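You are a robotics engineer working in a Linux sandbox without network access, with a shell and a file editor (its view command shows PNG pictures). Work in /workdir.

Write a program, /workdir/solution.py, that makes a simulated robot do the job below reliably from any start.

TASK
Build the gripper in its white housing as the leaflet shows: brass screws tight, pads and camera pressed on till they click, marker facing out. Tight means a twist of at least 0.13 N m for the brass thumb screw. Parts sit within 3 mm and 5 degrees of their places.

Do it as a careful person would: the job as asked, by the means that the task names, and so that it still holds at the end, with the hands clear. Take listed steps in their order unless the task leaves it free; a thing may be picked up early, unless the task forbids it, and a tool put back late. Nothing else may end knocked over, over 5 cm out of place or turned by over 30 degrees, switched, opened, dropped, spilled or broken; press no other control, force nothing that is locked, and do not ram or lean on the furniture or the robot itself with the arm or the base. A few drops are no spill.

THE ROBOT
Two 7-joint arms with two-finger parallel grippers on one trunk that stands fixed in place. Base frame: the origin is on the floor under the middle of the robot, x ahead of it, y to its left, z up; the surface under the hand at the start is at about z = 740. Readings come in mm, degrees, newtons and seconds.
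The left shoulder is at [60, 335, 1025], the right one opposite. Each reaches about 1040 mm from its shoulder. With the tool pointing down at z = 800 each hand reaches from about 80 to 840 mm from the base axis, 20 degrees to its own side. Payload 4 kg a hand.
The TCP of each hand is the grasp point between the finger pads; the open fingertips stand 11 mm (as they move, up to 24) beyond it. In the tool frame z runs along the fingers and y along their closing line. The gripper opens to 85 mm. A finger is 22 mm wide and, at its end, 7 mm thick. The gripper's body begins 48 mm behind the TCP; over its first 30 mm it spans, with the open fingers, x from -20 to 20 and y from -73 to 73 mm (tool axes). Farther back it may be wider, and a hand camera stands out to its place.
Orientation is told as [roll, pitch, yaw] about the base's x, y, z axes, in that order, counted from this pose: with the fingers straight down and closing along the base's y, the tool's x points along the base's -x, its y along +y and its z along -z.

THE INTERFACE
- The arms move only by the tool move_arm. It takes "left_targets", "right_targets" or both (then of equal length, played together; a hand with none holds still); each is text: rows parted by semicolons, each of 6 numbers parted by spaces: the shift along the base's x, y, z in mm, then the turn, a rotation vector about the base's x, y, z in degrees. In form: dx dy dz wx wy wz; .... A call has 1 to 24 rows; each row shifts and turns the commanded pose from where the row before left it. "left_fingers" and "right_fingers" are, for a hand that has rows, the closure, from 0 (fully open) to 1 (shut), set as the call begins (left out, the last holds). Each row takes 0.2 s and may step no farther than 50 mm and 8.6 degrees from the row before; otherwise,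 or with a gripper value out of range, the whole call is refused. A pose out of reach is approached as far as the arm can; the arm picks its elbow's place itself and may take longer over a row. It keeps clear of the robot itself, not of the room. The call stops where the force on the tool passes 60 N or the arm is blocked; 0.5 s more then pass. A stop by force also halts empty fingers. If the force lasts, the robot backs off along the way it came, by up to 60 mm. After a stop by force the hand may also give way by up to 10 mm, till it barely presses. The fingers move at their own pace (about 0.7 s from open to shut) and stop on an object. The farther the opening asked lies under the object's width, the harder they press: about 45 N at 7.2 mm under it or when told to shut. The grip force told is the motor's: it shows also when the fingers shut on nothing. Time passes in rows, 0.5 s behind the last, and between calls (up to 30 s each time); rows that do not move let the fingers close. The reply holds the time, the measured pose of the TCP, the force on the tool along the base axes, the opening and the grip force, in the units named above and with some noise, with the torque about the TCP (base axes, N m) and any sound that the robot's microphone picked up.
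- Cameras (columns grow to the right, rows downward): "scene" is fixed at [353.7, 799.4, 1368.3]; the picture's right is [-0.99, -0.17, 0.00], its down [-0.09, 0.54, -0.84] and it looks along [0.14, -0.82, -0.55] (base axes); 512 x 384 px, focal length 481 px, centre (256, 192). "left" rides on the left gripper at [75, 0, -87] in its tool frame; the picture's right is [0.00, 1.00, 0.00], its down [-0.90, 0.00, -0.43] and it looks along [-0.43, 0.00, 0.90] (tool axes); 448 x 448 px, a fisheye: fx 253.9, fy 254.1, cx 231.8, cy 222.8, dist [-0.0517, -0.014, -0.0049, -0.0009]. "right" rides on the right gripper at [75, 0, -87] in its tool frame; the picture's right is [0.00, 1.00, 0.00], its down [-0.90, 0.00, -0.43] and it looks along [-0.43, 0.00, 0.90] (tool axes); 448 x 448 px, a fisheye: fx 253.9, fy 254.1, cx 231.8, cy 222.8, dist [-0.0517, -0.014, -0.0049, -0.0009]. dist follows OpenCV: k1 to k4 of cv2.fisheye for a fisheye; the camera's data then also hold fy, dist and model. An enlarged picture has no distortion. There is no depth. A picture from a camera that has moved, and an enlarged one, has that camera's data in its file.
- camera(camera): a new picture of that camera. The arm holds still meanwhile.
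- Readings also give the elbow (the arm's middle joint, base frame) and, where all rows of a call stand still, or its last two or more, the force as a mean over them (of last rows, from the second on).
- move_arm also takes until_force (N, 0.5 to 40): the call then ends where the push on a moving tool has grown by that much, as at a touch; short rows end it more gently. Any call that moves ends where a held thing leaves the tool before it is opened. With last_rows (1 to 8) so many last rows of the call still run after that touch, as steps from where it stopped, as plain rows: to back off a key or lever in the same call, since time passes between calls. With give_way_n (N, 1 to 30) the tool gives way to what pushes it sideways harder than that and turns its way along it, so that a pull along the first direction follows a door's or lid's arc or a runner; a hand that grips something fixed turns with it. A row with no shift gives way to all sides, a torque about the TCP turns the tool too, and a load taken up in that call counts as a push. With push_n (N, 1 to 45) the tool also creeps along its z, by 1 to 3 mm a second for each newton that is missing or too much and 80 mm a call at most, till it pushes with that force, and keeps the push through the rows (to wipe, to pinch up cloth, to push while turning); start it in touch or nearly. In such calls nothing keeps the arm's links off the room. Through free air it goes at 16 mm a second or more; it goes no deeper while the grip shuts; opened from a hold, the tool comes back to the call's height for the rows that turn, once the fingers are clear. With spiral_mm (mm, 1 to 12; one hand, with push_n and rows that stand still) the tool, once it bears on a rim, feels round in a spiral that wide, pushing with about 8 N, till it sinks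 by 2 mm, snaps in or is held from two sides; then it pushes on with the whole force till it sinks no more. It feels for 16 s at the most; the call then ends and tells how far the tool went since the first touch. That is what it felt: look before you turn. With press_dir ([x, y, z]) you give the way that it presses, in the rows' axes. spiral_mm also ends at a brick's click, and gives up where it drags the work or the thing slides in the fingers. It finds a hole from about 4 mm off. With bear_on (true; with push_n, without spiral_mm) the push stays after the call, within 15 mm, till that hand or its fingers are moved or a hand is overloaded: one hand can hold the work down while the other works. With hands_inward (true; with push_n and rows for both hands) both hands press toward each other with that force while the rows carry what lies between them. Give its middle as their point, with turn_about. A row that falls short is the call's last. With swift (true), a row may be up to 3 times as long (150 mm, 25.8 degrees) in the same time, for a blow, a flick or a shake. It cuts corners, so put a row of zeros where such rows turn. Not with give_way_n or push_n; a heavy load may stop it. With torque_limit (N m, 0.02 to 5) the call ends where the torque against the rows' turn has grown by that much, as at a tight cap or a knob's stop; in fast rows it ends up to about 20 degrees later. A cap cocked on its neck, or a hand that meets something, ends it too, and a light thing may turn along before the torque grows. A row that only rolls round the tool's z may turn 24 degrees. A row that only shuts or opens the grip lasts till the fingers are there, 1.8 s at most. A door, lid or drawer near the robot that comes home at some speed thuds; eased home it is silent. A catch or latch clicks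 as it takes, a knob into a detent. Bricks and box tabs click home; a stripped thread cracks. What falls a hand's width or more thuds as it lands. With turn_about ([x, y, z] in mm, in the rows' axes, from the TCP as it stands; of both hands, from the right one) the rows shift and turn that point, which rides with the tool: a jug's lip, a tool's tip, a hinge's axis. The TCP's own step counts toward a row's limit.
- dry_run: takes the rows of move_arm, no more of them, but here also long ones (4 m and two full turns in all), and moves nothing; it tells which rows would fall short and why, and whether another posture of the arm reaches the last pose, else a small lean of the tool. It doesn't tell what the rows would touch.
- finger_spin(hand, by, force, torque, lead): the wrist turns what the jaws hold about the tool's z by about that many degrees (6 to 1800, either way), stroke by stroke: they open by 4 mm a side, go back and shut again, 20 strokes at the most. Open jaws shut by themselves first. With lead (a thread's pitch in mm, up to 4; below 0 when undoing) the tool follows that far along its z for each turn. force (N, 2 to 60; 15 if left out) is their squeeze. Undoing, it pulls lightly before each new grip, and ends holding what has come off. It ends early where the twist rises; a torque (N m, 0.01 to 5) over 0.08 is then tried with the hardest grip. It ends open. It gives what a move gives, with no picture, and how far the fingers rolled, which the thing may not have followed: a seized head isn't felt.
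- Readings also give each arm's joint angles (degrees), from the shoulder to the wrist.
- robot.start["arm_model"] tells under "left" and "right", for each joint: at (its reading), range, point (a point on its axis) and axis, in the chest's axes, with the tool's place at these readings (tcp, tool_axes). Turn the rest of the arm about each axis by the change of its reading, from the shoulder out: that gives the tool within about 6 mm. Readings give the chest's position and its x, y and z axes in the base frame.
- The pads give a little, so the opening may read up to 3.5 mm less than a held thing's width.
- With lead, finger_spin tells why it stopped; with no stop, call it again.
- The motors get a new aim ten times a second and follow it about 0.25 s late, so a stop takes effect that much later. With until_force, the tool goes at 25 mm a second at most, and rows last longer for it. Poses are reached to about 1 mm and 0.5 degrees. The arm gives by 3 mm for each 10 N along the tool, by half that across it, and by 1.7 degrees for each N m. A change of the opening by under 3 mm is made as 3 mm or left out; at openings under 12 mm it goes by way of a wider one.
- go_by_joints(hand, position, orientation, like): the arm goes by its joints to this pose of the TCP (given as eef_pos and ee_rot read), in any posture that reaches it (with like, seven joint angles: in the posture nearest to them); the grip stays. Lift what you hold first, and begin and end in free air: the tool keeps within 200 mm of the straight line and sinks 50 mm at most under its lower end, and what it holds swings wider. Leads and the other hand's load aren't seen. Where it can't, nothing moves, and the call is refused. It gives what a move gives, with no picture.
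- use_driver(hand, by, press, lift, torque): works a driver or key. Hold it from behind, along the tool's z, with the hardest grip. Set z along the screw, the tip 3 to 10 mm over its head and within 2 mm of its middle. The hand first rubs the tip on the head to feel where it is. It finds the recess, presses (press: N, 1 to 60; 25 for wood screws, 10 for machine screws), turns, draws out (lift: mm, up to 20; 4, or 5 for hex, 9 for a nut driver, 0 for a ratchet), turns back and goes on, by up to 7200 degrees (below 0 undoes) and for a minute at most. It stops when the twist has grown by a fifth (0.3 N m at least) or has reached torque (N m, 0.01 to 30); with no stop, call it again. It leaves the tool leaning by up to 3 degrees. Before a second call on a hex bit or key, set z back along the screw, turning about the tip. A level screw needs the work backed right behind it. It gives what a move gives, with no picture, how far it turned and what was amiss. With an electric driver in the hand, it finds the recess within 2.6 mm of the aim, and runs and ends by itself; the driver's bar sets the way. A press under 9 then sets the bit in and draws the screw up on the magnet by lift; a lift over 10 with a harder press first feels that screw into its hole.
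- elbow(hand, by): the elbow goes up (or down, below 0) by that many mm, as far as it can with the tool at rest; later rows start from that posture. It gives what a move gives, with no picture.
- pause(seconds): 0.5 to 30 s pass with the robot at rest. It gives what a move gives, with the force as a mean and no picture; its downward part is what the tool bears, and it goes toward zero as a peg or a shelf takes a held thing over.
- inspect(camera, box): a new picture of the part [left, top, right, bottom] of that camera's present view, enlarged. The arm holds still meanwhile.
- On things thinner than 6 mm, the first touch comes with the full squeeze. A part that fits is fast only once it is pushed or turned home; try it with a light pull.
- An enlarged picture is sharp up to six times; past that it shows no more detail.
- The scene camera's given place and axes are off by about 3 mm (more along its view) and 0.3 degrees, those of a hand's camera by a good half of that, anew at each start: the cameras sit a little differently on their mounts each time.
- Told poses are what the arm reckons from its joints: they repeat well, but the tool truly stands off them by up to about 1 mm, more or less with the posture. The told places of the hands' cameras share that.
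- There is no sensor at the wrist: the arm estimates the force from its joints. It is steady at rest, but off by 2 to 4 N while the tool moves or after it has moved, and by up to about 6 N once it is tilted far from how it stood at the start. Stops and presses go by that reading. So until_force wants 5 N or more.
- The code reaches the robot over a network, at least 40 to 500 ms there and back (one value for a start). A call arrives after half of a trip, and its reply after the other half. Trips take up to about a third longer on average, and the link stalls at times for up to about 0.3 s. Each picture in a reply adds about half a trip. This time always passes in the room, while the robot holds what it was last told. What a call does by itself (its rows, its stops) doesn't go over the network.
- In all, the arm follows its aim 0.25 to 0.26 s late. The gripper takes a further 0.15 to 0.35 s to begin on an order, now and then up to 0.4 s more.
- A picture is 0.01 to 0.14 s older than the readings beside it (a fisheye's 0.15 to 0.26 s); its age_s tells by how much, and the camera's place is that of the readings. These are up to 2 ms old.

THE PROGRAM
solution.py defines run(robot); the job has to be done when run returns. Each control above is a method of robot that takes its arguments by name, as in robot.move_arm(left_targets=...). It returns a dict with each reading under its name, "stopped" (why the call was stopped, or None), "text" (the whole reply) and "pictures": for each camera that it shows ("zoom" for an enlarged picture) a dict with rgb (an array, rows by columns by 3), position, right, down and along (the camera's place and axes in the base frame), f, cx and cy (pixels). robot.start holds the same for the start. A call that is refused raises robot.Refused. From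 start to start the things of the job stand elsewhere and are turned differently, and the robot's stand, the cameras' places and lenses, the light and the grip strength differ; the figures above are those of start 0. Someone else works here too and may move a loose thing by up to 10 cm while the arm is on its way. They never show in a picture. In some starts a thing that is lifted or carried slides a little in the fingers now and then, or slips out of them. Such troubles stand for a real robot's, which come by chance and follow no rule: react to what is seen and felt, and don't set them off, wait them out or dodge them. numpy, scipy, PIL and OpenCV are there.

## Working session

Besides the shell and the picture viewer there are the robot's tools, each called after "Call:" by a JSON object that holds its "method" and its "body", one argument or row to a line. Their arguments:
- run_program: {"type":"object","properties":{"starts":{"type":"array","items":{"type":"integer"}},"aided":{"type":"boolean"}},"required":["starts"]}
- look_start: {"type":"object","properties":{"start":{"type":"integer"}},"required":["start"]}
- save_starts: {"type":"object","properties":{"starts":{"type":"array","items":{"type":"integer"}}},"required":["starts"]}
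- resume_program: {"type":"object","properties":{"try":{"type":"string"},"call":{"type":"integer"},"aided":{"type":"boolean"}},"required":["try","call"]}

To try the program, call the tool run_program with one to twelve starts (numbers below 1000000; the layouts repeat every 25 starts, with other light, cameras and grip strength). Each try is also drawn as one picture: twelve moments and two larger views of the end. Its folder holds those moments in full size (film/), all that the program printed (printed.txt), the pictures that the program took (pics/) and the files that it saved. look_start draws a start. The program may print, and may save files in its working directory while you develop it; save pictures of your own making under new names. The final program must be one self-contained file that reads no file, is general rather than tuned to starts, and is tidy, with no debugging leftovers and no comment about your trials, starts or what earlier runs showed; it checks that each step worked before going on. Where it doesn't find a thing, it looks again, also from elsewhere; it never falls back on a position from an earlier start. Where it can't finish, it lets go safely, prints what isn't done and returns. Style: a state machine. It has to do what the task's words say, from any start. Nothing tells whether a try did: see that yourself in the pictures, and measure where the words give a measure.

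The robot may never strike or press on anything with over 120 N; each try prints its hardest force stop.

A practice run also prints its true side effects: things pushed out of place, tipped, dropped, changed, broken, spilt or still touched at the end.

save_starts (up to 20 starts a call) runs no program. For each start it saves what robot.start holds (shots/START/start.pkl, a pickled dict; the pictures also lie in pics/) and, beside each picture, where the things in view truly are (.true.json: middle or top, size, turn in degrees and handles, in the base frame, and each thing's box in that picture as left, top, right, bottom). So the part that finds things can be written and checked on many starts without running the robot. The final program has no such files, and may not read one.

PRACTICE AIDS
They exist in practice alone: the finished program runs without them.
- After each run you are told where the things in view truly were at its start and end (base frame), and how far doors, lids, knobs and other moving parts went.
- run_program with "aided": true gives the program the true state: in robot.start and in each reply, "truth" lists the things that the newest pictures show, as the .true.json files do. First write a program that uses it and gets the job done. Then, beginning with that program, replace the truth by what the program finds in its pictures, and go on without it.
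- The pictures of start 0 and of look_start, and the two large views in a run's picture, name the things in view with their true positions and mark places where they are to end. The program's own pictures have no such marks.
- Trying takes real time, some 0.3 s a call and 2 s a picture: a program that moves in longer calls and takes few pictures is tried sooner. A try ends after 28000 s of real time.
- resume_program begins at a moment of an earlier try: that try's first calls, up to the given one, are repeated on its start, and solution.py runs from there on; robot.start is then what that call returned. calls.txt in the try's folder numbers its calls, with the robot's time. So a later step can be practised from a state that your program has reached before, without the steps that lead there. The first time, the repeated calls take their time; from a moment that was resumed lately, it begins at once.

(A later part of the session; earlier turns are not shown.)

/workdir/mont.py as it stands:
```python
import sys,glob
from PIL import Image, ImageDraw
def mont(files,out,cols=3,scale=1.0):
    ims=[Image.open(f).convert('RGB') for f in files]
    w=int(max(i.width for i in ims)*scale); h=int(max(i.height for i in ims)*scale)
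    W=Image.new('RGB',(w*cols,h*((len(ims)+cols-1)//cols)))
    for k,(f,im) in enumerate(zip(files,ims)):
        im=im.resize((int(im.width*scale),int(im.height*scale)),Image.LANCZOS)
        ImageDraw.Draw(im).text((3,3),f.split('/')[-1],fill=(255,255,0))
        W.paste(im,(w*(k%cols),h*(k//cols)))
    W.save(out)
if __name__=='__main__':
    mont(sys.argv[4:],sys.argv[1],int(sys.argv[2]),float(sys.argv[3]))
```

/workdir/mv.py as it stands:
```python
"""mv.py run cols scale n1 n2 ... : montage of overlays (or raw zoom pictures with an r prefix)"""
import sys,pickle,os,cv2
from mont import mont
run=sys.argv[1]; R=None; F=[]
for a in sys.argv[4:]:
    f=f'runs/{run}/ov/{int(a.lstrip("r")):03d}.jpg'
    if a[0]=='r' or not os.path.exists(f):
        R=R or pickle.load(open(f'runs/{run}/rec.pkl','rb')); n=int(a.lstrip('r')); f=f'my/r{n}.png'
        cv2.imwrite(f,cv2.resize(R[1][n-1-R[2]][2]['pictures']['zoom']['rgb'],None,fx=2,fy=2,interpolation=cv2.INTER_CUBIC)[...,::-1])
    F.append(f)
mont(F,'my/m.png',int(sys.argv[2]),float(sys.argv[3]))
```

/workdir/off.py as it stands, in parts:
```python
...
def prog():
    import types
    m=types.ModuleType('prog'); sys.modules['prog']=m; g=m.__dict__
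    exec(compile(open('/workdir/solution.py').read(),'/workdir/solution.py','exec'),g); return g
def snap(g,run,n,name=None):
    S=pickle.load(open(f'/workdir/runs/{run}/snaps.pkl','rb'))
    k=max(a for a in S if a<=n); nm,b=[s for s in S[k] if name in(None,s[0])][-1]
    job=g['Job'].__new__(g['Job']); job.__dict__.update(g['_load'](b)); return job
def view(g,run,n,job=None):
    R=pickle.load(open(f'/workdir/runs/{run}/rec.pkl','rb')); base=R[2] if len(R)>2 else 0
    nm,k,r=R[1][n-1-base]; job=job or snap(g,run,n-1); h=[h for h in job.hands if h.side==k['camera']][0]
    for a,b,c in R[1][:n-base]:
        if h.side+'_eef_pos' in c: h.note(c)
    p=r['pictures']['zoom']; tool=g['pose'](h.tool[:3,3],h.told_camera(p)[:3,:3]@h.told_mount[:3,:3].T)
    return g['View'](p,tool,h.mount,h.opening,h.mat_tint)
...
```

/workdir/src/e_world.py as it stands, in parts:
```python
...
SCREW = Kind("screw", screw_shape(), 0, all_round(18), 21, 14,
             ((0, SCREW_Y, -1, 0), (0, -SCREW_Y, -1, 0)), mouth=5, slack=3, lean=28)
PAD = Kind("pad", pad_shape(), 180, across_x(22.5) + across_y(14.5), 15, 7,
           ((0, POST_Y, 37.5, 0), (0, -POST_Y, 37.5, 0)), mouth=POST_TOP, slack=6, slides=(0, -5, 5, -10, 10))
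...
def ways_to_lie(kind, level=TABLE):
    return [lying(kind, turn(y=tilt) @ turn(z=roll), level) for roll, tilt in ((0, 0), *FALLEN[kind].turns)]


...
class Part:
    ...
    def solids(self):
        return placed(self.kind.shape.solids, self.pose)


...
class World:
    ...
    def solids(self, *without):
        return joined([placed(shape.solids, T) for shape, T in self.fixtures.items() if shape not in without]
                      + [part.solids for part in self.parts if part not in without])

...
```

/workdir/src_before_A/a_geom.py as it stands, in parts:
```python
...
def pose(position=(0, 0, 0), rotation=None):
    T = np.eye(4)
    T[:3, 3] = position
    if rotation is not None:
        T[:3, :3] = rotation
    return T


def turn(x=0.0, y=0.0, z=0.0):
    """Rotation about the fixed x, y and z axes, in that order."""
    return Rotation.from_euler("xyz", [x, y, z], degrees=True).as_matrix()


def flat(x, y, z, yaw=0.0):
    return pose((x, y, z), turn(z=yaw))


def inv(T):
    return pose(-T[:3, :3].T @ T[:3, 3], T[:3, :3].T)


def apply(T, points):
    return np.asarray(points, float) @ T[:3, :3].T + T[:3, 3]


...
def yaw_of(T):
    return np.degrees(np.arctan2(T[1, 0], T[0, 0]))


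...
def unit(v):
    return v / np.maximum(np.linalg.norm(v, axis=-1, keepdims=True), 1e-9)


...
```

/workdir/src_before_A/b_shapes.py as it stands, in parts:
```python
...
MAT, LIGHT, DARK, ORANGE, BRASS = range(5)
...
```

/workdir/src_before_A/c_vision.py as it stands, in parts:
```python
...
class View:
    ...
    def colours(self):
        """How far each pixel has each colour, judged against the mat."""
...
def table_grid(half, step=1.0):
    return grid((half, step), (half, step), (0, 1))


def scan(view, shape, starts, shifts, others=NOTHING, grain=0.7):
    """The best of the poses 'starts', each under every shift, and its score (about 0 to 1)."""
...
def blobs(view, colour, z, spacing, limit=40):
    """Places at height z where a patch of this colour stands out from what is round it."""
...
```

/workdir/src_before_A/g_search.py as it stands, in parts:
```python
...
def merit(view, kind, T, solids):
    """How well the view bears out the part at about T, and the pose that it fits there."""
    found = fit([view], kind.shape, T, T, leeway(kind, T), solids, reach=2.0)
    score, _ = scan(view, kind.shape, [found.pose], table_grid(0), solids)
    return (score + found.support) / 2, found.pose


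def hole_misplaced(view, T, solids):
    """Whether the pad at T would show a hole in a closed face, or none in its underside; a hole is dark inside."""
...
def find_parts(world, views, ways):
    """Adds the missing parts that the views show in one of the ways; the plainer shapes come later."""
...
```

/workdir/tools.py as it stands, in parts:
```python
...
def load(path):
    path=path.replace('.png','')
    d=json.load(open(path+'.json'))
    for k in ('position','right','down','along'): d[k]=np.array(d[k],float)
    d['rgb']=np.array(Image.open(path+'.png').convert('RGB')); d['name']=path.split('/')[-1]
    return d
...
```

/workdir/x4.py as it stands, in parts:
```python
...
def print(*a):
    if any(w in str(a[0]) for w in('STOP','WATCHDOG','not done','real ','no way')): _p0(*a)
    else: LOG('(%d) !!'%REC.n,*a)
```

View /workdir/my/m1.png

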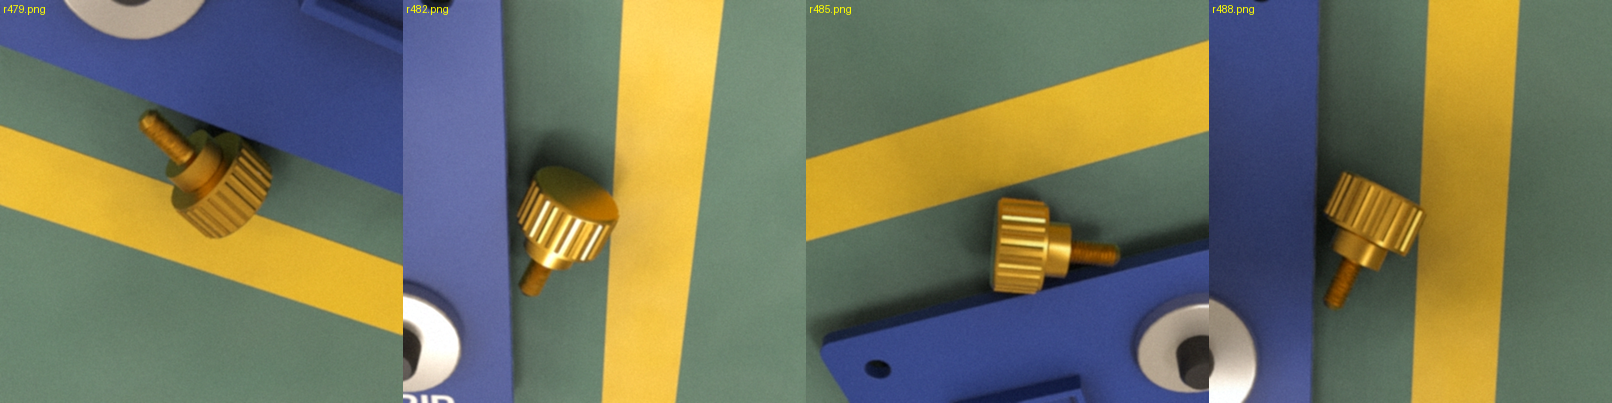

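View /workdir/my/m.png

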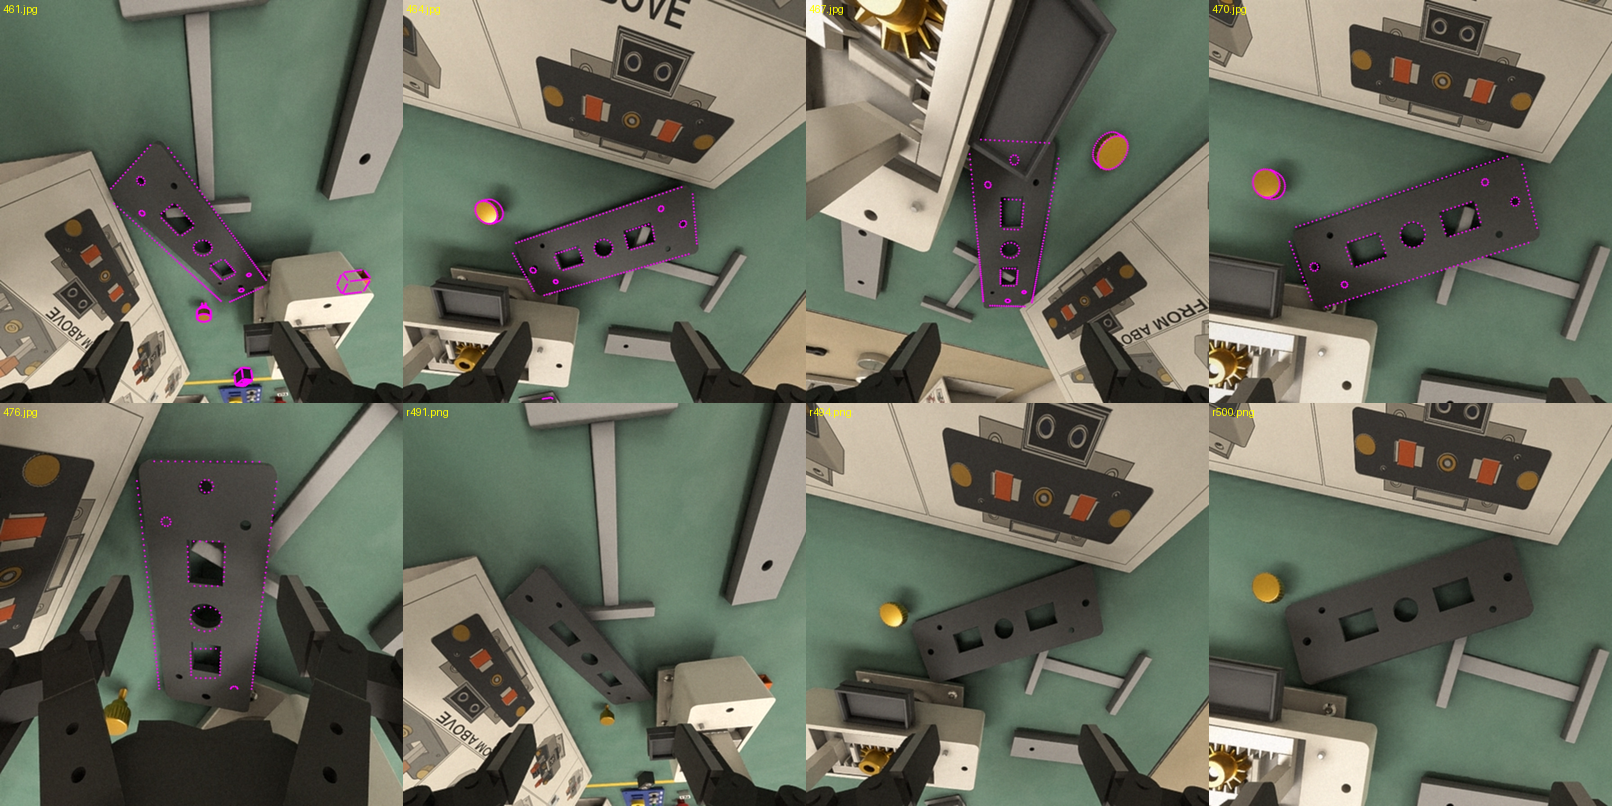

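```bash
cd /workdir && cat > t13.py <<'EOF'
import off,sys,time,numpy as np,cv2
g=off.prog(); np.set_printoptions(precision=2,suppress=True,linewidth=170)
globals().update({k:v for k,v in g.items() if k[0]!='_' and k!='print'})
run='035_start26'
job=off.snap(g,run,476,'examine'); W=job.world; W.parts.remove(job.part)
views=[off.view(g,run,n,job) for n in (479,482,485,488)]
g['D']=lambda *a:print(*a)
t=time.time(); find_parts(W,views,as_propped); print(time.time()-t)
h=job.hands[1]; c=apply(inv(h.frame),(680,371,749)); print(c)
rest=ways_to_lie(SCREW)[2]
for v in views:
    s,T=scan(v,SCREW.shape,[flat(c[0],c[1],0,y)@rest for y in range(0,360,6)],table_grid(5,0.5),grain=1.0)
    print(s,T[:3,3],yaw_of(T),merit(v,SCREW,T,W.solids())[0],[np.round(b[:2]) for b in blobs(v,BRASS,c[2],28)])
cv2.imwrite('my/m.png',np.concatenate([cv2.resize(np.stack([v.colours[k] for k in (BRASS,MAT,ORANGE)],-1)*255,(400,400)) for v in views],1))
EOF
python3 t13.py | cut -c1-220; awk -F'[()]' '{n=$2+0} /^\(/{k=n} k>=741' runs/035_start33/log.txt | grep -v sight | cut -c1-200 | sed -E 's/cam [-0-9,]+ \| mar [-0-9,]+//'
```

```text
cand screw 0.45033245151107376 0.679474216380182 [ 19.26 319.08 -76.88] 65.00412716243811 3.5683877214420505 True True
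cand screw 0.6493555592661807 0.38891719089830346 [ 53.89 345.76 -69.61] 90.00966972286108 157.6465000436931 True True
cand screw 0.43841717730868945 0.5617433414043583 [ 26.26 319.29 -75.72] 70.00275828093481 2.7196934091122706 True True
cand screw 0.5975467946937398 0.3882473970307264 [ 53.82 345.75 -69.77] 89.9903696989774 66.40898239279647 True True
cand screw 0.36505333402070655 0.6007036059806509 [ 25.69 320.25 -77.08] 58.062276091488535 -17.841856132818883 True True
cand screw 0.3197274578701366 0.6240837696335079 [ 29.5  319.54 -77.8 ] 34.01865347379409 32.99709397510752 True True
cand screw 0.5600080453365883 0.35768909742673827 [ 75.4  342.69 -51.55] 159.96941266199187 56.46813979354085 True True
cand screw 0.5352454844170386 0.3705509739205423 [ 69.17 324.32 -54.22] 135.00091662748534 -97.25822000396121 True True
cand screw 0.5300469080219307 0.37079282848352646 [ 72.99 333.16 -51.58] 159.99633703060607 -74.88020955535504 True True
cand screw 0.533507937578634 0.35449525633019735 [ 69.31 324.68 -54.27] 135.0016801616973 -97.1302655050775 True True
cand screw 0.515663324220408 0.3594066211968203 [ 71.67 331.01 -51.68] 160.00155592177384 -89.26877389008594 True True
cand screw 0.5051237605657952 0.3582304362676685 [ 64.95 321.73 -61.58] 109.99220805898933 -113.70609976430251 True True
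cand screw 0.567412666233649 0.2858194427041404 [ 91.44 328.14 -69.77] 90.01342920079479 -24.23079792654459 True True
cand screw 0.43688750089470535 0.4123628994584641 [111.14 320.53 -78.54] 0.018379054263088605 0.001915270579417145 True True
cand screw 0.4958187528761679 0.3464806659714583 [ 72.93 336.   -53.17] 179.9866380632594 177.30442718242972 True True
cand screw 0.46769151797806097 0.3597583623388876 [ 70.98 336.24 -53.23] 179.9943724527686 -178.1695840210746 True True
cand screw 0.47246345020138525 0.34490220227156276 [ 77.39 327.55 -77.53] 44.999770265154005 117.00178207900625 True True
cand screw 0.44260162833424777 0.3689546302394798 [ 71.94 339.25 -78.52] 0.012047107219065835 7.176122187420545e-07 True True
cand screw 0.327788676747254 0.48138765161906816 [110.52 320.   -53.2 ] 179.98866403371204 -163.8016281895725 True True
cand screw 0.32692722330771373 0.48153035917945164 [107.62 320.04 -51.68] 160.00033371589845 -0.9218799997340607 True True
cand screw 0.3157968108412802 0.4914855604902333 [107.98 319.58 -51.71] 160.00002888712703 -3.3903552176374157 True True
cand screw 0.47669889466581794 0.32950054342233326 [ 61.29 334.44 -77.57] 44.99872569210974 8.915287292609214 True True
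cand screw 0.46070985053156854 0.3399305965162419 [ 55.4  349.58 -61.59] 110.0076095513002 143.71932805755583 True True
cand screw 0.4796892623826181 0.3181347351251692 [ 85.45 325.98 -75.64] 69.99301744479006 138.7063258201233 True True
cand screw 0.31919947751299116 0.47854648262553173 [102.23 320.01 -53.21] 179.9985114021272 -175.575562614277 True True
cand screw 0.4473926130812198 0.3500188560514281 [ 65.42 316.19 -69.68] 89.99993357869151 -3.1689746666168896 True True
cand screw 0.4721640720149479 0.3248980924127767 [ 57.35 326.18 -75.69] 70.0029451780599 35.875210262703504 True True
cand screw 0.476680505208437 0.319850937058742 [ 84.47 326.34 -76.81] 64.98746987211454 137.24122743259056 True True
cand screw 0.44675010930307235 0.3479723114570852 [ 74.06 317.48 -75.71] 70.00142299832889 101.56391747958027 True True
cand screw 0.4581069395484165 0.3353595632115025 [ 60.35 348.35 -54.25] 134.99885582972092 138.88450338335178 True True
cand screw 0.31846996374322345 0.4731977713668988 [ 48.51 319.92 -53.23] 179.99539513537025 -177.98012666083355 True True
cand screw 0.4258210031970109 0.3650642547046595 [ 79.75 335.86 -78.17] 20.001104333027513 165.28987882635306 True True
cand screw 0.44886978310293857 0.33683092510747065 [ 68.31 321.95 -76.81] 64.99154229321766 81.74057021750659 True True
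cand screw 0.21533480774272573 0.5675675675675675 [ 26.25 305.9  -69.6 ] 89.99982298137073 59.240187154148984 True True
cand screw 0.44113331909546616 0.3399329433501209 [ 63.43 320.88 -76.77] 65.00167559460854 58.946489838245384 True True
cand screw 0.44982817956858867 0.32315587919477895 [ 76.16 325.55 -78.09] 20.015628541791667 150.085638705408 True True
cand screw 0.4198143918266155 0.34607504833728553 [ 68.73 337.41 -78.08] 20.009643258541935 88.81909624448933 True True
cand screw 0.3072248452140106 0.4578484892609776 [ 51.25 321.58 -51.75] 160.00065175995957 12.486149183193143 True True
cand screw 0.3554036237112747 0.4068162548589251 [ 43.76 303.1  -69.61] 90.08927636612374 -88.923471211815 True True
cand screw 0.4358266140532406 0.3213213935181315 [ 76.91 331.79 -78.16] 20.019144087679567 79.8431782962236 True True
cand screw 0.3357254818056854 0.4184881450882678 [ 33.37 319.11 -77.6 ] 45.00106971117783 6.499265221484973 True True
cand screw 0.4581103450525954 0.293650905740037 [ 80.68 336.38 -78.67] 0.01662911192758644 -0.0002506791130731832 True True
cand screw 0.4221520501471755 0.3275356810830228 [ 82.73 324.51 -61.43] 109.99998275330799 -57.383997223904466 True True
cand screw 0.40854515724880114 0.34057676458814784 [ 81.73 322.76 -77.53] 44.99031323864667 138.8977356472588 True True
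cand screw 0.2085094627406862 0.534816247582205 [ 31.14 304.24 -75.63] 70.00684141395563 81.06650229695589 True True
cand screw 0.38009951684908205 0.3623472634878489 [106.79 320.37 -78.53] 0.016297870039542833 -0.0035888438943366234 True True
cand screw 0.3757427527787991 0.36548620494558853 [102.98 320.44 -78.51] 0.0043596218052205935 0.0016455384773102599 True True
cand screw 0.29951644829051816 0.4405987984419357 [113.25 320.29 -54.39] 135.00245510818038 0.26450787796766273 True True
cand screw 0.40385609731243227 0.3343044148521874 [ 78.43 324.79 -77.5 ] 45.004893897100196 115.96959072528796 True True
cand screw 0.3124574041518623 0.4254167307335701 [ 59.34 313.99 -54.35] 135.00052249126733 -21.979404613950134 True True
cand screw 0.31453488561160425 0.42171344314573567 [ 87.04 312.94 -69.61] 90.0022296887866 -163.4053364664819 True True
cand screw 0.4353043924374609 0.2991579116354757 [ 63.23 319.3  -69.59] 90.00420891812094 -101.18459127736956 True True
cand screw 0.30028273114817766 0.43412020450658123 [ 54.04 319.56 -54.37] 135.00177943047296 -1.8361966674496264 True True
cand screw 0.2115233931187037 0.5216919739696312 [ 22.58 334.65 -75.67] 70.00519604894222 -63.345892738081915 True True
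cand screw 0.26565197721558287 0.46436043971149094 [110.53 304.78 -76.76] 65.00192347678636 118.4314624337621 True True
cand screw 0.2943712413929818 0.4345304477310834 [115.62 325.49 -75.61] 69.99567259821927 -145.61407593492453 True True
cand screw 0.354720792112113 0.3726675012150401 [108.72 318.05 -78.06] 19.99729093095234 157.40219028025226 True True
cand screw 0.32379202157430725 0.40078719681546626 [ 50.2  327.71 -51.68] 159.99414182557558 79.37604652706338 True True
cand screw 0.38783698414680967 0.3361495973082494 [ 68.29 321.48 -78.5 ] 0.006180250531224789 -0.00020851283608153885 True True
cand screw 0.40612977126476457 0.31677104670227985 [ 69.22 328.84 -78.51] 0.009089701605483017 8.744203236407147e-05 True True
cand screw 0.30104910956169206 0.4185851139209882 [ 61.77 312.08 -76.78] 64.99783647104954 157.74802039993642 True True
cand screw 0.34437728214143504 0.3699735859041948 [ 47.57 320.42 -78.47] 0.006167743671133272 1.198534187778664e-07 True True
cand screw 0.30131051381501195 0.41170812539253027 [ 56.77 319.97 -53.23] 179.99029070301012 -174.48360080152278 True True
cand screw 0.36464714935322884 0.34561356307970237 [ 53.29 317.98 -78.08] 20.00179133053002 158.26000603364793 True True
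cand screw 0.3119126037796119 0.3928107304122259 [114.64 318.69 -77.57] 45.00194205434164 173.96721448471743 True True
cand screw 0.3661237348481644 0.3374115703014239 [ 68.52 345.44 -78.54] 0.00850784304047224 0.0006527582673247194 True True
cand screw 0.18375264987888107 0.5138461538461538 [ 30.63 304.78 -76.77] 65.00623591896405 86.540338959273 True True
cand screw 0.4017821646816838 0.29374725533393115 [ 53.31 319.78 -76.81] 64.99397941007025 42.66890952645146 True True
cand screw 0.35332475952610376 0.3374734345232825 [ 41.29 318.79 -78.08] 20.002512514445545 13.543983327575999 True True
cand screw 0.35615694118354235 0.33375297142592447 [105.51 320.42 -78.1 ] 19.99960039193512 -179.5711711541878 True True
cand screw 0.3049356720071521 0.38497109978901645 [ 54.92 312.84 -69.6 ] 90.00442095421106 -16.020099879971028 True True
cand screw 0.2987232846366079 0.39086758731116766 [116.26 313.88 -61.51] 109.99912797735081 -17.12748627078807 True True
cand screw 0.3137742251758555 0.3704068186760586 [ 62.58 327.76 -61.49] 110.00048186242057 20.748778084287594 True True
cand screw 0.35426414921055555 0.3271949709958437 [ 46.84 318.98 -77.55] 45.00107859485465 5.30071171481364 True True
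cand screw 0.3682449925182629 0.30562602712241 [ 75.77 322.05 -78.52] 0.004335379014354138 0.00042835156087361664 True True
cand screw 0.26441427801199235 0.4024526744102637 [103.26 302.25 -75.59] 69.99809966680408 111.83521593427174 True True
cand screw 0.2723935671999626 0.39227499537978194 [111.1  322.77 -54.37] 135.0019019478398 9.974841421819955 True True
cand screw 0.2708313562770574 0.39311460704627094 [ 96.03 309.04 -51.67] 159.99876165615888 -94.20719266193595 True True
cand screw 0.32903989335637074 0.3315422657909047 [ 52.26 320.82 -78.53] 0.004765958585881809 0.0004505235111114224 True True
cand screw 0.34199722707731234 0.3159031115073405 [ 96.43 320.37 -78.48] 0.009377404693824703 -0.00042369295710043264 True True
cand screw 0.2510577125482867 0.39989418237921315 [ 96.57 317.   -53.2 ] 179.99963541066154 178.5936126896005 True True
cand screw 0.28148112998259905 0.3673763106980348 [111.25 327.71 -61.48] 109.99961412055255 21.14972103883683 True True
cand screw 0.27521316245510863 0.37251379488993547 [ 51.65 333.86 -54.4 ] 134.9955359313554 41.944749082177886 True True
cand screw 0.2956048869806477 0.34148560138918305 [ 76.18 309.24 -51.69] 160.0028834204049 -77.33470692867984 True True
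cand screw 0.3160245940338218 0.3177540962841263 [ 55.83 309.07 -54.32] 135.0017777513712 -152.96477233280598 True True
cand screw 0.2536441867819582 0.3763117403032067 [ 46.4  331.21 -51.68] 160.00655840257386 69.83282061980044 True True
cand screw 0.2978104111955203 0.31887397258031563 [ 53.01 320.73 -61.58] 110.00351900001354 1.0162628715500064 True True
cand screw 0.22821309267575346 0.3477316532428162 [111.68 323.87 -76.78] 65.00299988128255 -147.25391042130738 True True
cand screw 0.3044735017702479 0.2678789806942916 [ 70.65 331.83 -61.51] 110.00595584240587 90.86075998793012 True True
cand screw 0.1540563301398204 0.38187009279086365 [121.14 320.94 -76.81] 65.00261580715339 -178.50116048593384 True True
cand screw 0.1761055670295668 0.35459199647070544 [ 37.4  306.63 -61.47] 109.99807489854128 -99.08394814610513 True True
cand screw 0.2307279940248103 0.28726955851216784 [ 85.44 307.68 -69.63] 89.99960231894062 -5.656864023142909 True True
cand screw 0.2217888535040876 0.2896854111673251 [ 88.61 300.91 -54.34] 135.00503577921452 -120.89269400959739 True True
cand screw 0.2500183020734788 0.2610063151200243 [ 86.81 303.99 -61.5 ] 109.99808746343717 -149.40005514161768 True True
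cand screw 0.17496954460265274 0.3346354166666667 [ 27.51 313.04 -77.51] 45.00116750342863 88.33755800836948 True True
cand screw 0.3188785926891401 0.1859847768192687 [ 53.43 337.51 -78.57] 0.008356626681560831 -0.00020036300232348576 True True
cand screw 0.21165165720627593 0.2578517741246203 [ 41.89 322.77 -78.06] 20.000027199732298 87.05584562136183 True True
cand screw 0.23989901022210877 0.2176304058523667 [107.01 317.6  -77.57] 44.99969709893364 -142.8295291860462 True True
cand screw 0.18938671712590266 0.19086973031765975 [ 89.21 312.87 -78.05] 20.00160772294256 -73.69670868855628 True True
cand screw 0.13627695305191953 0.19184952978056427 [117.3  313.74 -69.6 ] 89.99961148522605 -171.3056201057503 True True
cand screw 0.10267553298637785 0.16970926301555106 [119.3  316.49 -77.52] 44.99930107711943 173.832946819883 True True
25.299010276794434
[ 65.6  340.66 -69.28]
0.8515593409538269 [ 54.04 345.3  -69.6 ] -23.999999999999996 0.6328818868035856 [array([ 73., 330.]), array([ 33., 325.]), array([119., 328.])]
0.8884983062744141 [ 53.54 346.3  -69.6 ] -23.999999999999996 0.7146207732813699 [array([ 73., 323.]), array([114., 320.]), array([ 36., 320.])]
0.8125032186508179 [ 53.04 347.3  -69.6 ] -23.999999999999996 0.5651014683381567 [array([ 69., 315.]), array([ 31., 316.]), array([108., 313.])]
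0.8213759660720825 [ 54.04 346.3  -69.6 ] -23.999999999999996 0.5324608514893729 [array([ 72., 322.]), array([113., 321.]), array([ 43., 320.])]
(741) gripped 14.0 30.4 0.9 30 [-0.13 -0.25 -0.37 -0.32  0.38  0.56]
TEST DROP pad 10 15 [-22. -38. 118.]
(746) !! test: let go
(754) world pad 90,-28 |  | pad -54,-38 (off 98) tilt 90 missing []
(766) world pad 90,-28 |  | pad -54,-38 (off 98) tilt 90 missing []
   truth [([706.0, 2.0, 751.0], -158.0, 0), ([555.0, 1.0, 747.0], 145.0, 90)] mine [(array([706.,   2., 752.]), 0), (array([556.,   0., 748.]), 90)]
(766) plan pad right 8.71 0.0 [  0.  -36.   37.5] 180.0 lean 3.5
(776) gripped 21.6 31.0 0.76 45 [-0.31  0.14 -0.51 -0.09  0.25  0.32]
(780) in hand 0.55 44 [-0.19 -0.07] free 0.78 [ 2.54  0.59 -4.53  0.06 -6.21  0.5 ]
(783) anchor 0.91 68 [ 0.02 -0.    0.15]
(785) lowered [ 0.08  0.49  0.38  0.04 -0.2  -0.13] [0.9 1.7 1.6]
(796) touched 1.86
(797) pushed 20 True
(805) !! there is no proper grip on the pad where it lies
(805) plan pad left 9.62 0.0 [-215.66   35.98  -71.25] 3.44 lean 82.34
(817) gripped 29.5 30.4 0.49 83 [ 0.38  0.15 -0.38 -0.76 -0.69 -1.97]
(839) world  | pad -213,13 (off 90) tilt 90 missing []
   truth [([615.0, -4.0, 867.0], -90.0, 0), ([401.0, 56.0, 747.0], -100.0, 90)] mine [(array([402.,  56., 748.]), 90)]
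(839) plan pad right 12.94 0.0 [-215.    25.   -78.5] 30.0 lean 55.0
(851) gripped 21.6 30.1 0.85 41 [ 0.53 -0.7  -0.21  1.19  0.3   0.85]
(856) in hand 0.98 41 [ 0.17 -0.06] free 0.98 [ 0.3  -0.13 -0.26 -0.04  0.25  0.15]
(862) plan pad left 0.32 -0.0 [ 0.  36.  37.5] 0.0 lean 0.0
(875) gripped 21.6 30.9 1.0 39 [-0.25  0.44 -0.    0.79  0.54 -0.46]
(879) in hand 0.85 39 [ 0.03 -0.01] free 0.9 [-1.65 -0.    4.01 -0.04  7.62  0.15]
(882) anchor 0.4 62 [0.21 0.08 0.01]
(884) lowered [ 0.3  -0.2  17.13  0.05 -0.12  0.03] [ 0.5 -0.7  1.5]
(884) felt [ 0.3  -0.2  17.13  0.05 -0.12  0.03] [ 0.5 -0.7  1.5]
(884) !! the pad does not go in
(889) in hand 0.82 39 [ 0.02 -0.02] free 0.95 [-1.68 -0.    4.04 -0.08  7.52  0.1 ]
(892) anchor 0.34 62 [-0.06 -0.05 -0.02]
(894) lowered [ 1.09 -0.1  17.05  0.42  0.09  0.1 ] [ 0.3 -1.2  1.6]
(894) felt [ 1.09 -0.1  17.05  0.42  0.09  0.1 ] [ 0.3 -1.2  1.6]
(894) !! the pad does not go in
(899) in hand 0.85 39 [ 0.01 -0.02] free 0.95 [-1.7  -0.    4.08  0.    7.51  0.05]
(902) anchor 0.5 68 [ 0.06 -0.01  0.03]
(904) lowered [ 0.1   0.47 17.26 -0.02 -0.11 -0.01] [-0.5 -1.8  1.1]
(904) felt [ 0.1   0.47 17.26 -0.02 -0.11 -0.01] [-0.5 -1.8  1.1]
(904) !! the pad does not go in
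(909) in hand 0.92 39 [0.01 0.01] free 0.95 [-1.72 -0.    4.07  0.07  7.47 -0.1 ]
(928) world  | pad -141,-0 (off 53) tilt 180 missing []
   truth [([615.0, -4.0, 867.0], -90.0, 0), ([475.0, 30.0, 751.0], -90.0, 180)] mine [(array([476.,  31., 751.]), 180)]
(928) plan pad left 26.2 0.0 [-199.53  -55.5   -71.25] 120.0 lean 140.0
(938) gripped 21.6 31.0 0.94 33 [-0.31 -0.27  1.15 -1.09 -0.1   1.1 ]
(943) in hand 0.79 38 [ 0.03 -0.08] free 0.96 [ 1.39  0.12 -2.13  0.15 -5.16  0.19]
(961) world  | pad -200,-54 (off 49) tilt 90 missing []
   truth [([615.0, -4.0, 867.0], -90.0, 0), ([425.0, -17.0, 747.0], -136.0, 90)] mine [(array([426., -18., 747.]), 90)]
(961) plan pad left 13.48 0.0 [-215.    25.   -78.5] 150.0 lean 45.0
(961) !! WATCHDOG
(961) !! STOP
(961) !! real 2703 s, cpu 819 s[ WARN:0@27.429] global loadsave.cpp:1063 imwrite_ Unsupported depth image for selected encoder is fallbacked to CV_8U.
```

View /workdir/my/m.png

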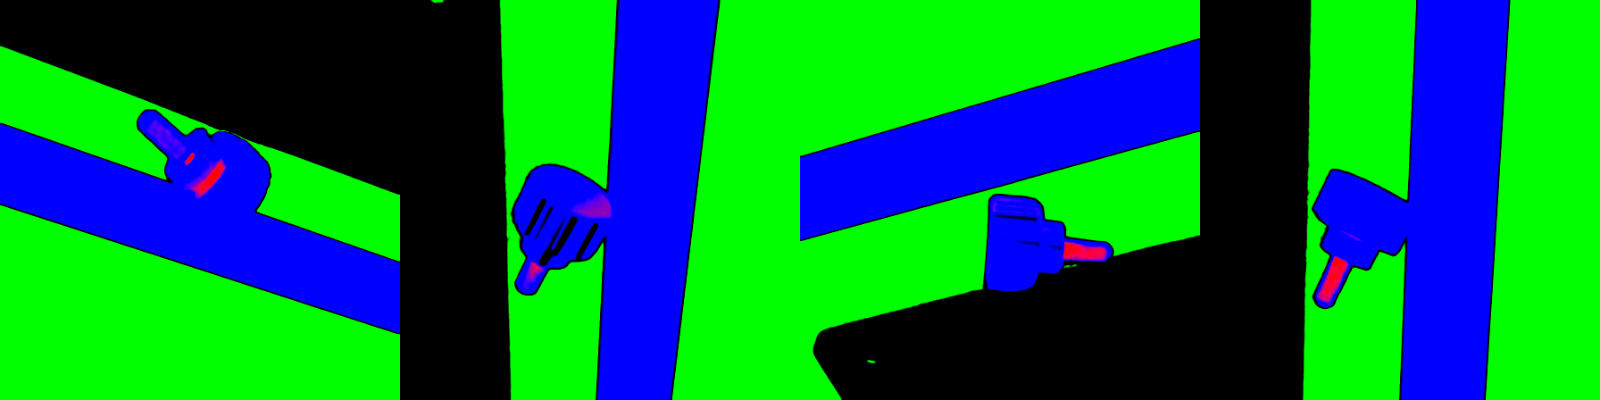

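```bash
cd /workdir && python3 mv.py 035_start33 4 0.4 830 833 836 839 && cat > t13.py <<'EOF'
import off,sys,time,numpy as np,cv2
g=off.prog(); np.set_printoptions(precision=2,suppress=True,linewidth=170)
globals().update({k:v for k,v in g.items() if k[0]!='_' and k!='print'})
run='035_start33'
S=off.pickle.load(open(f'runs/{run}/snaps.pkl','rb')); print([(n,[a for a,b in S[n]]) for n in S if 815<n<845])
job=off.snap(g,run,829,'examine'); W=job.world; W.parts.remove(job.part)
views=[off.view(g,run,n,job) for n in (830,833,836,839)]
L=[]; g['D']=lambda *a:L.append(a)
find_parts(W,views,as_propped)
for a in L[:5]: print(*a)
T=W.parts[-1].pose; W.parts.pop()
F=T@pose((0,0,22),turn(x=180))
for v in views:
    print(unit(apply(inv(T),v.eye)-PAD.shape.middle),hole_misplaced(v,T,W.solids()),hole_misplaced(v,F,W.solids()),merit(v,PAD,T,W.solids())[0],merit(v,PAD,F,W.solids())[0])
EOF
python3 t13.py | cut -c1-200
```

```text
[(817, ['carry']), (818, ['bring']), (820, ['align']), (822, ['set_down']), (824, ['release']), (827, ['examine']), (839, ['choose', 'approach']), (844, ['grasp'])]
cand pad 0.7952939125893184 0.9395909478171423 [-213.35   13.47  -70.61] 89.9653294791716 -176.17190010008179 True True
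cand pad 0.7373187712216989 0.9414850961517187 [-213.31   13.58  -70.47] 89.05574625325858 -176.12935351223032 False False
cand pad 0.6215490810173653 0.8980672913679093 [-214.89   36.18  -71.97] 70.0976071669036 3.905022289287608 False False
cand pad 0.5901196973154317 0.9260098500593092 [-203.41   25.51  -71.27] 90.00797965113776 -86.06134557613815 False False
cand pad 0.5760538695135502 0.9204248204910597 [-224.77   24.11  -71.64] 90.01780973860865 93.79963446348208 False False
[-0.22  0.81  0.54] True False 0.9869320555166765 0.9699905112732288
[-0.42  0.82 -0.39] True False 0.8597125762548202 0.8926569464230778
[ 0.51  0.82 -0.26] False False 0.8824998950346923 0.9198849279471117
[-0.    1.    0.01] False False 1.0498221325874328 1.0717617869377136
```

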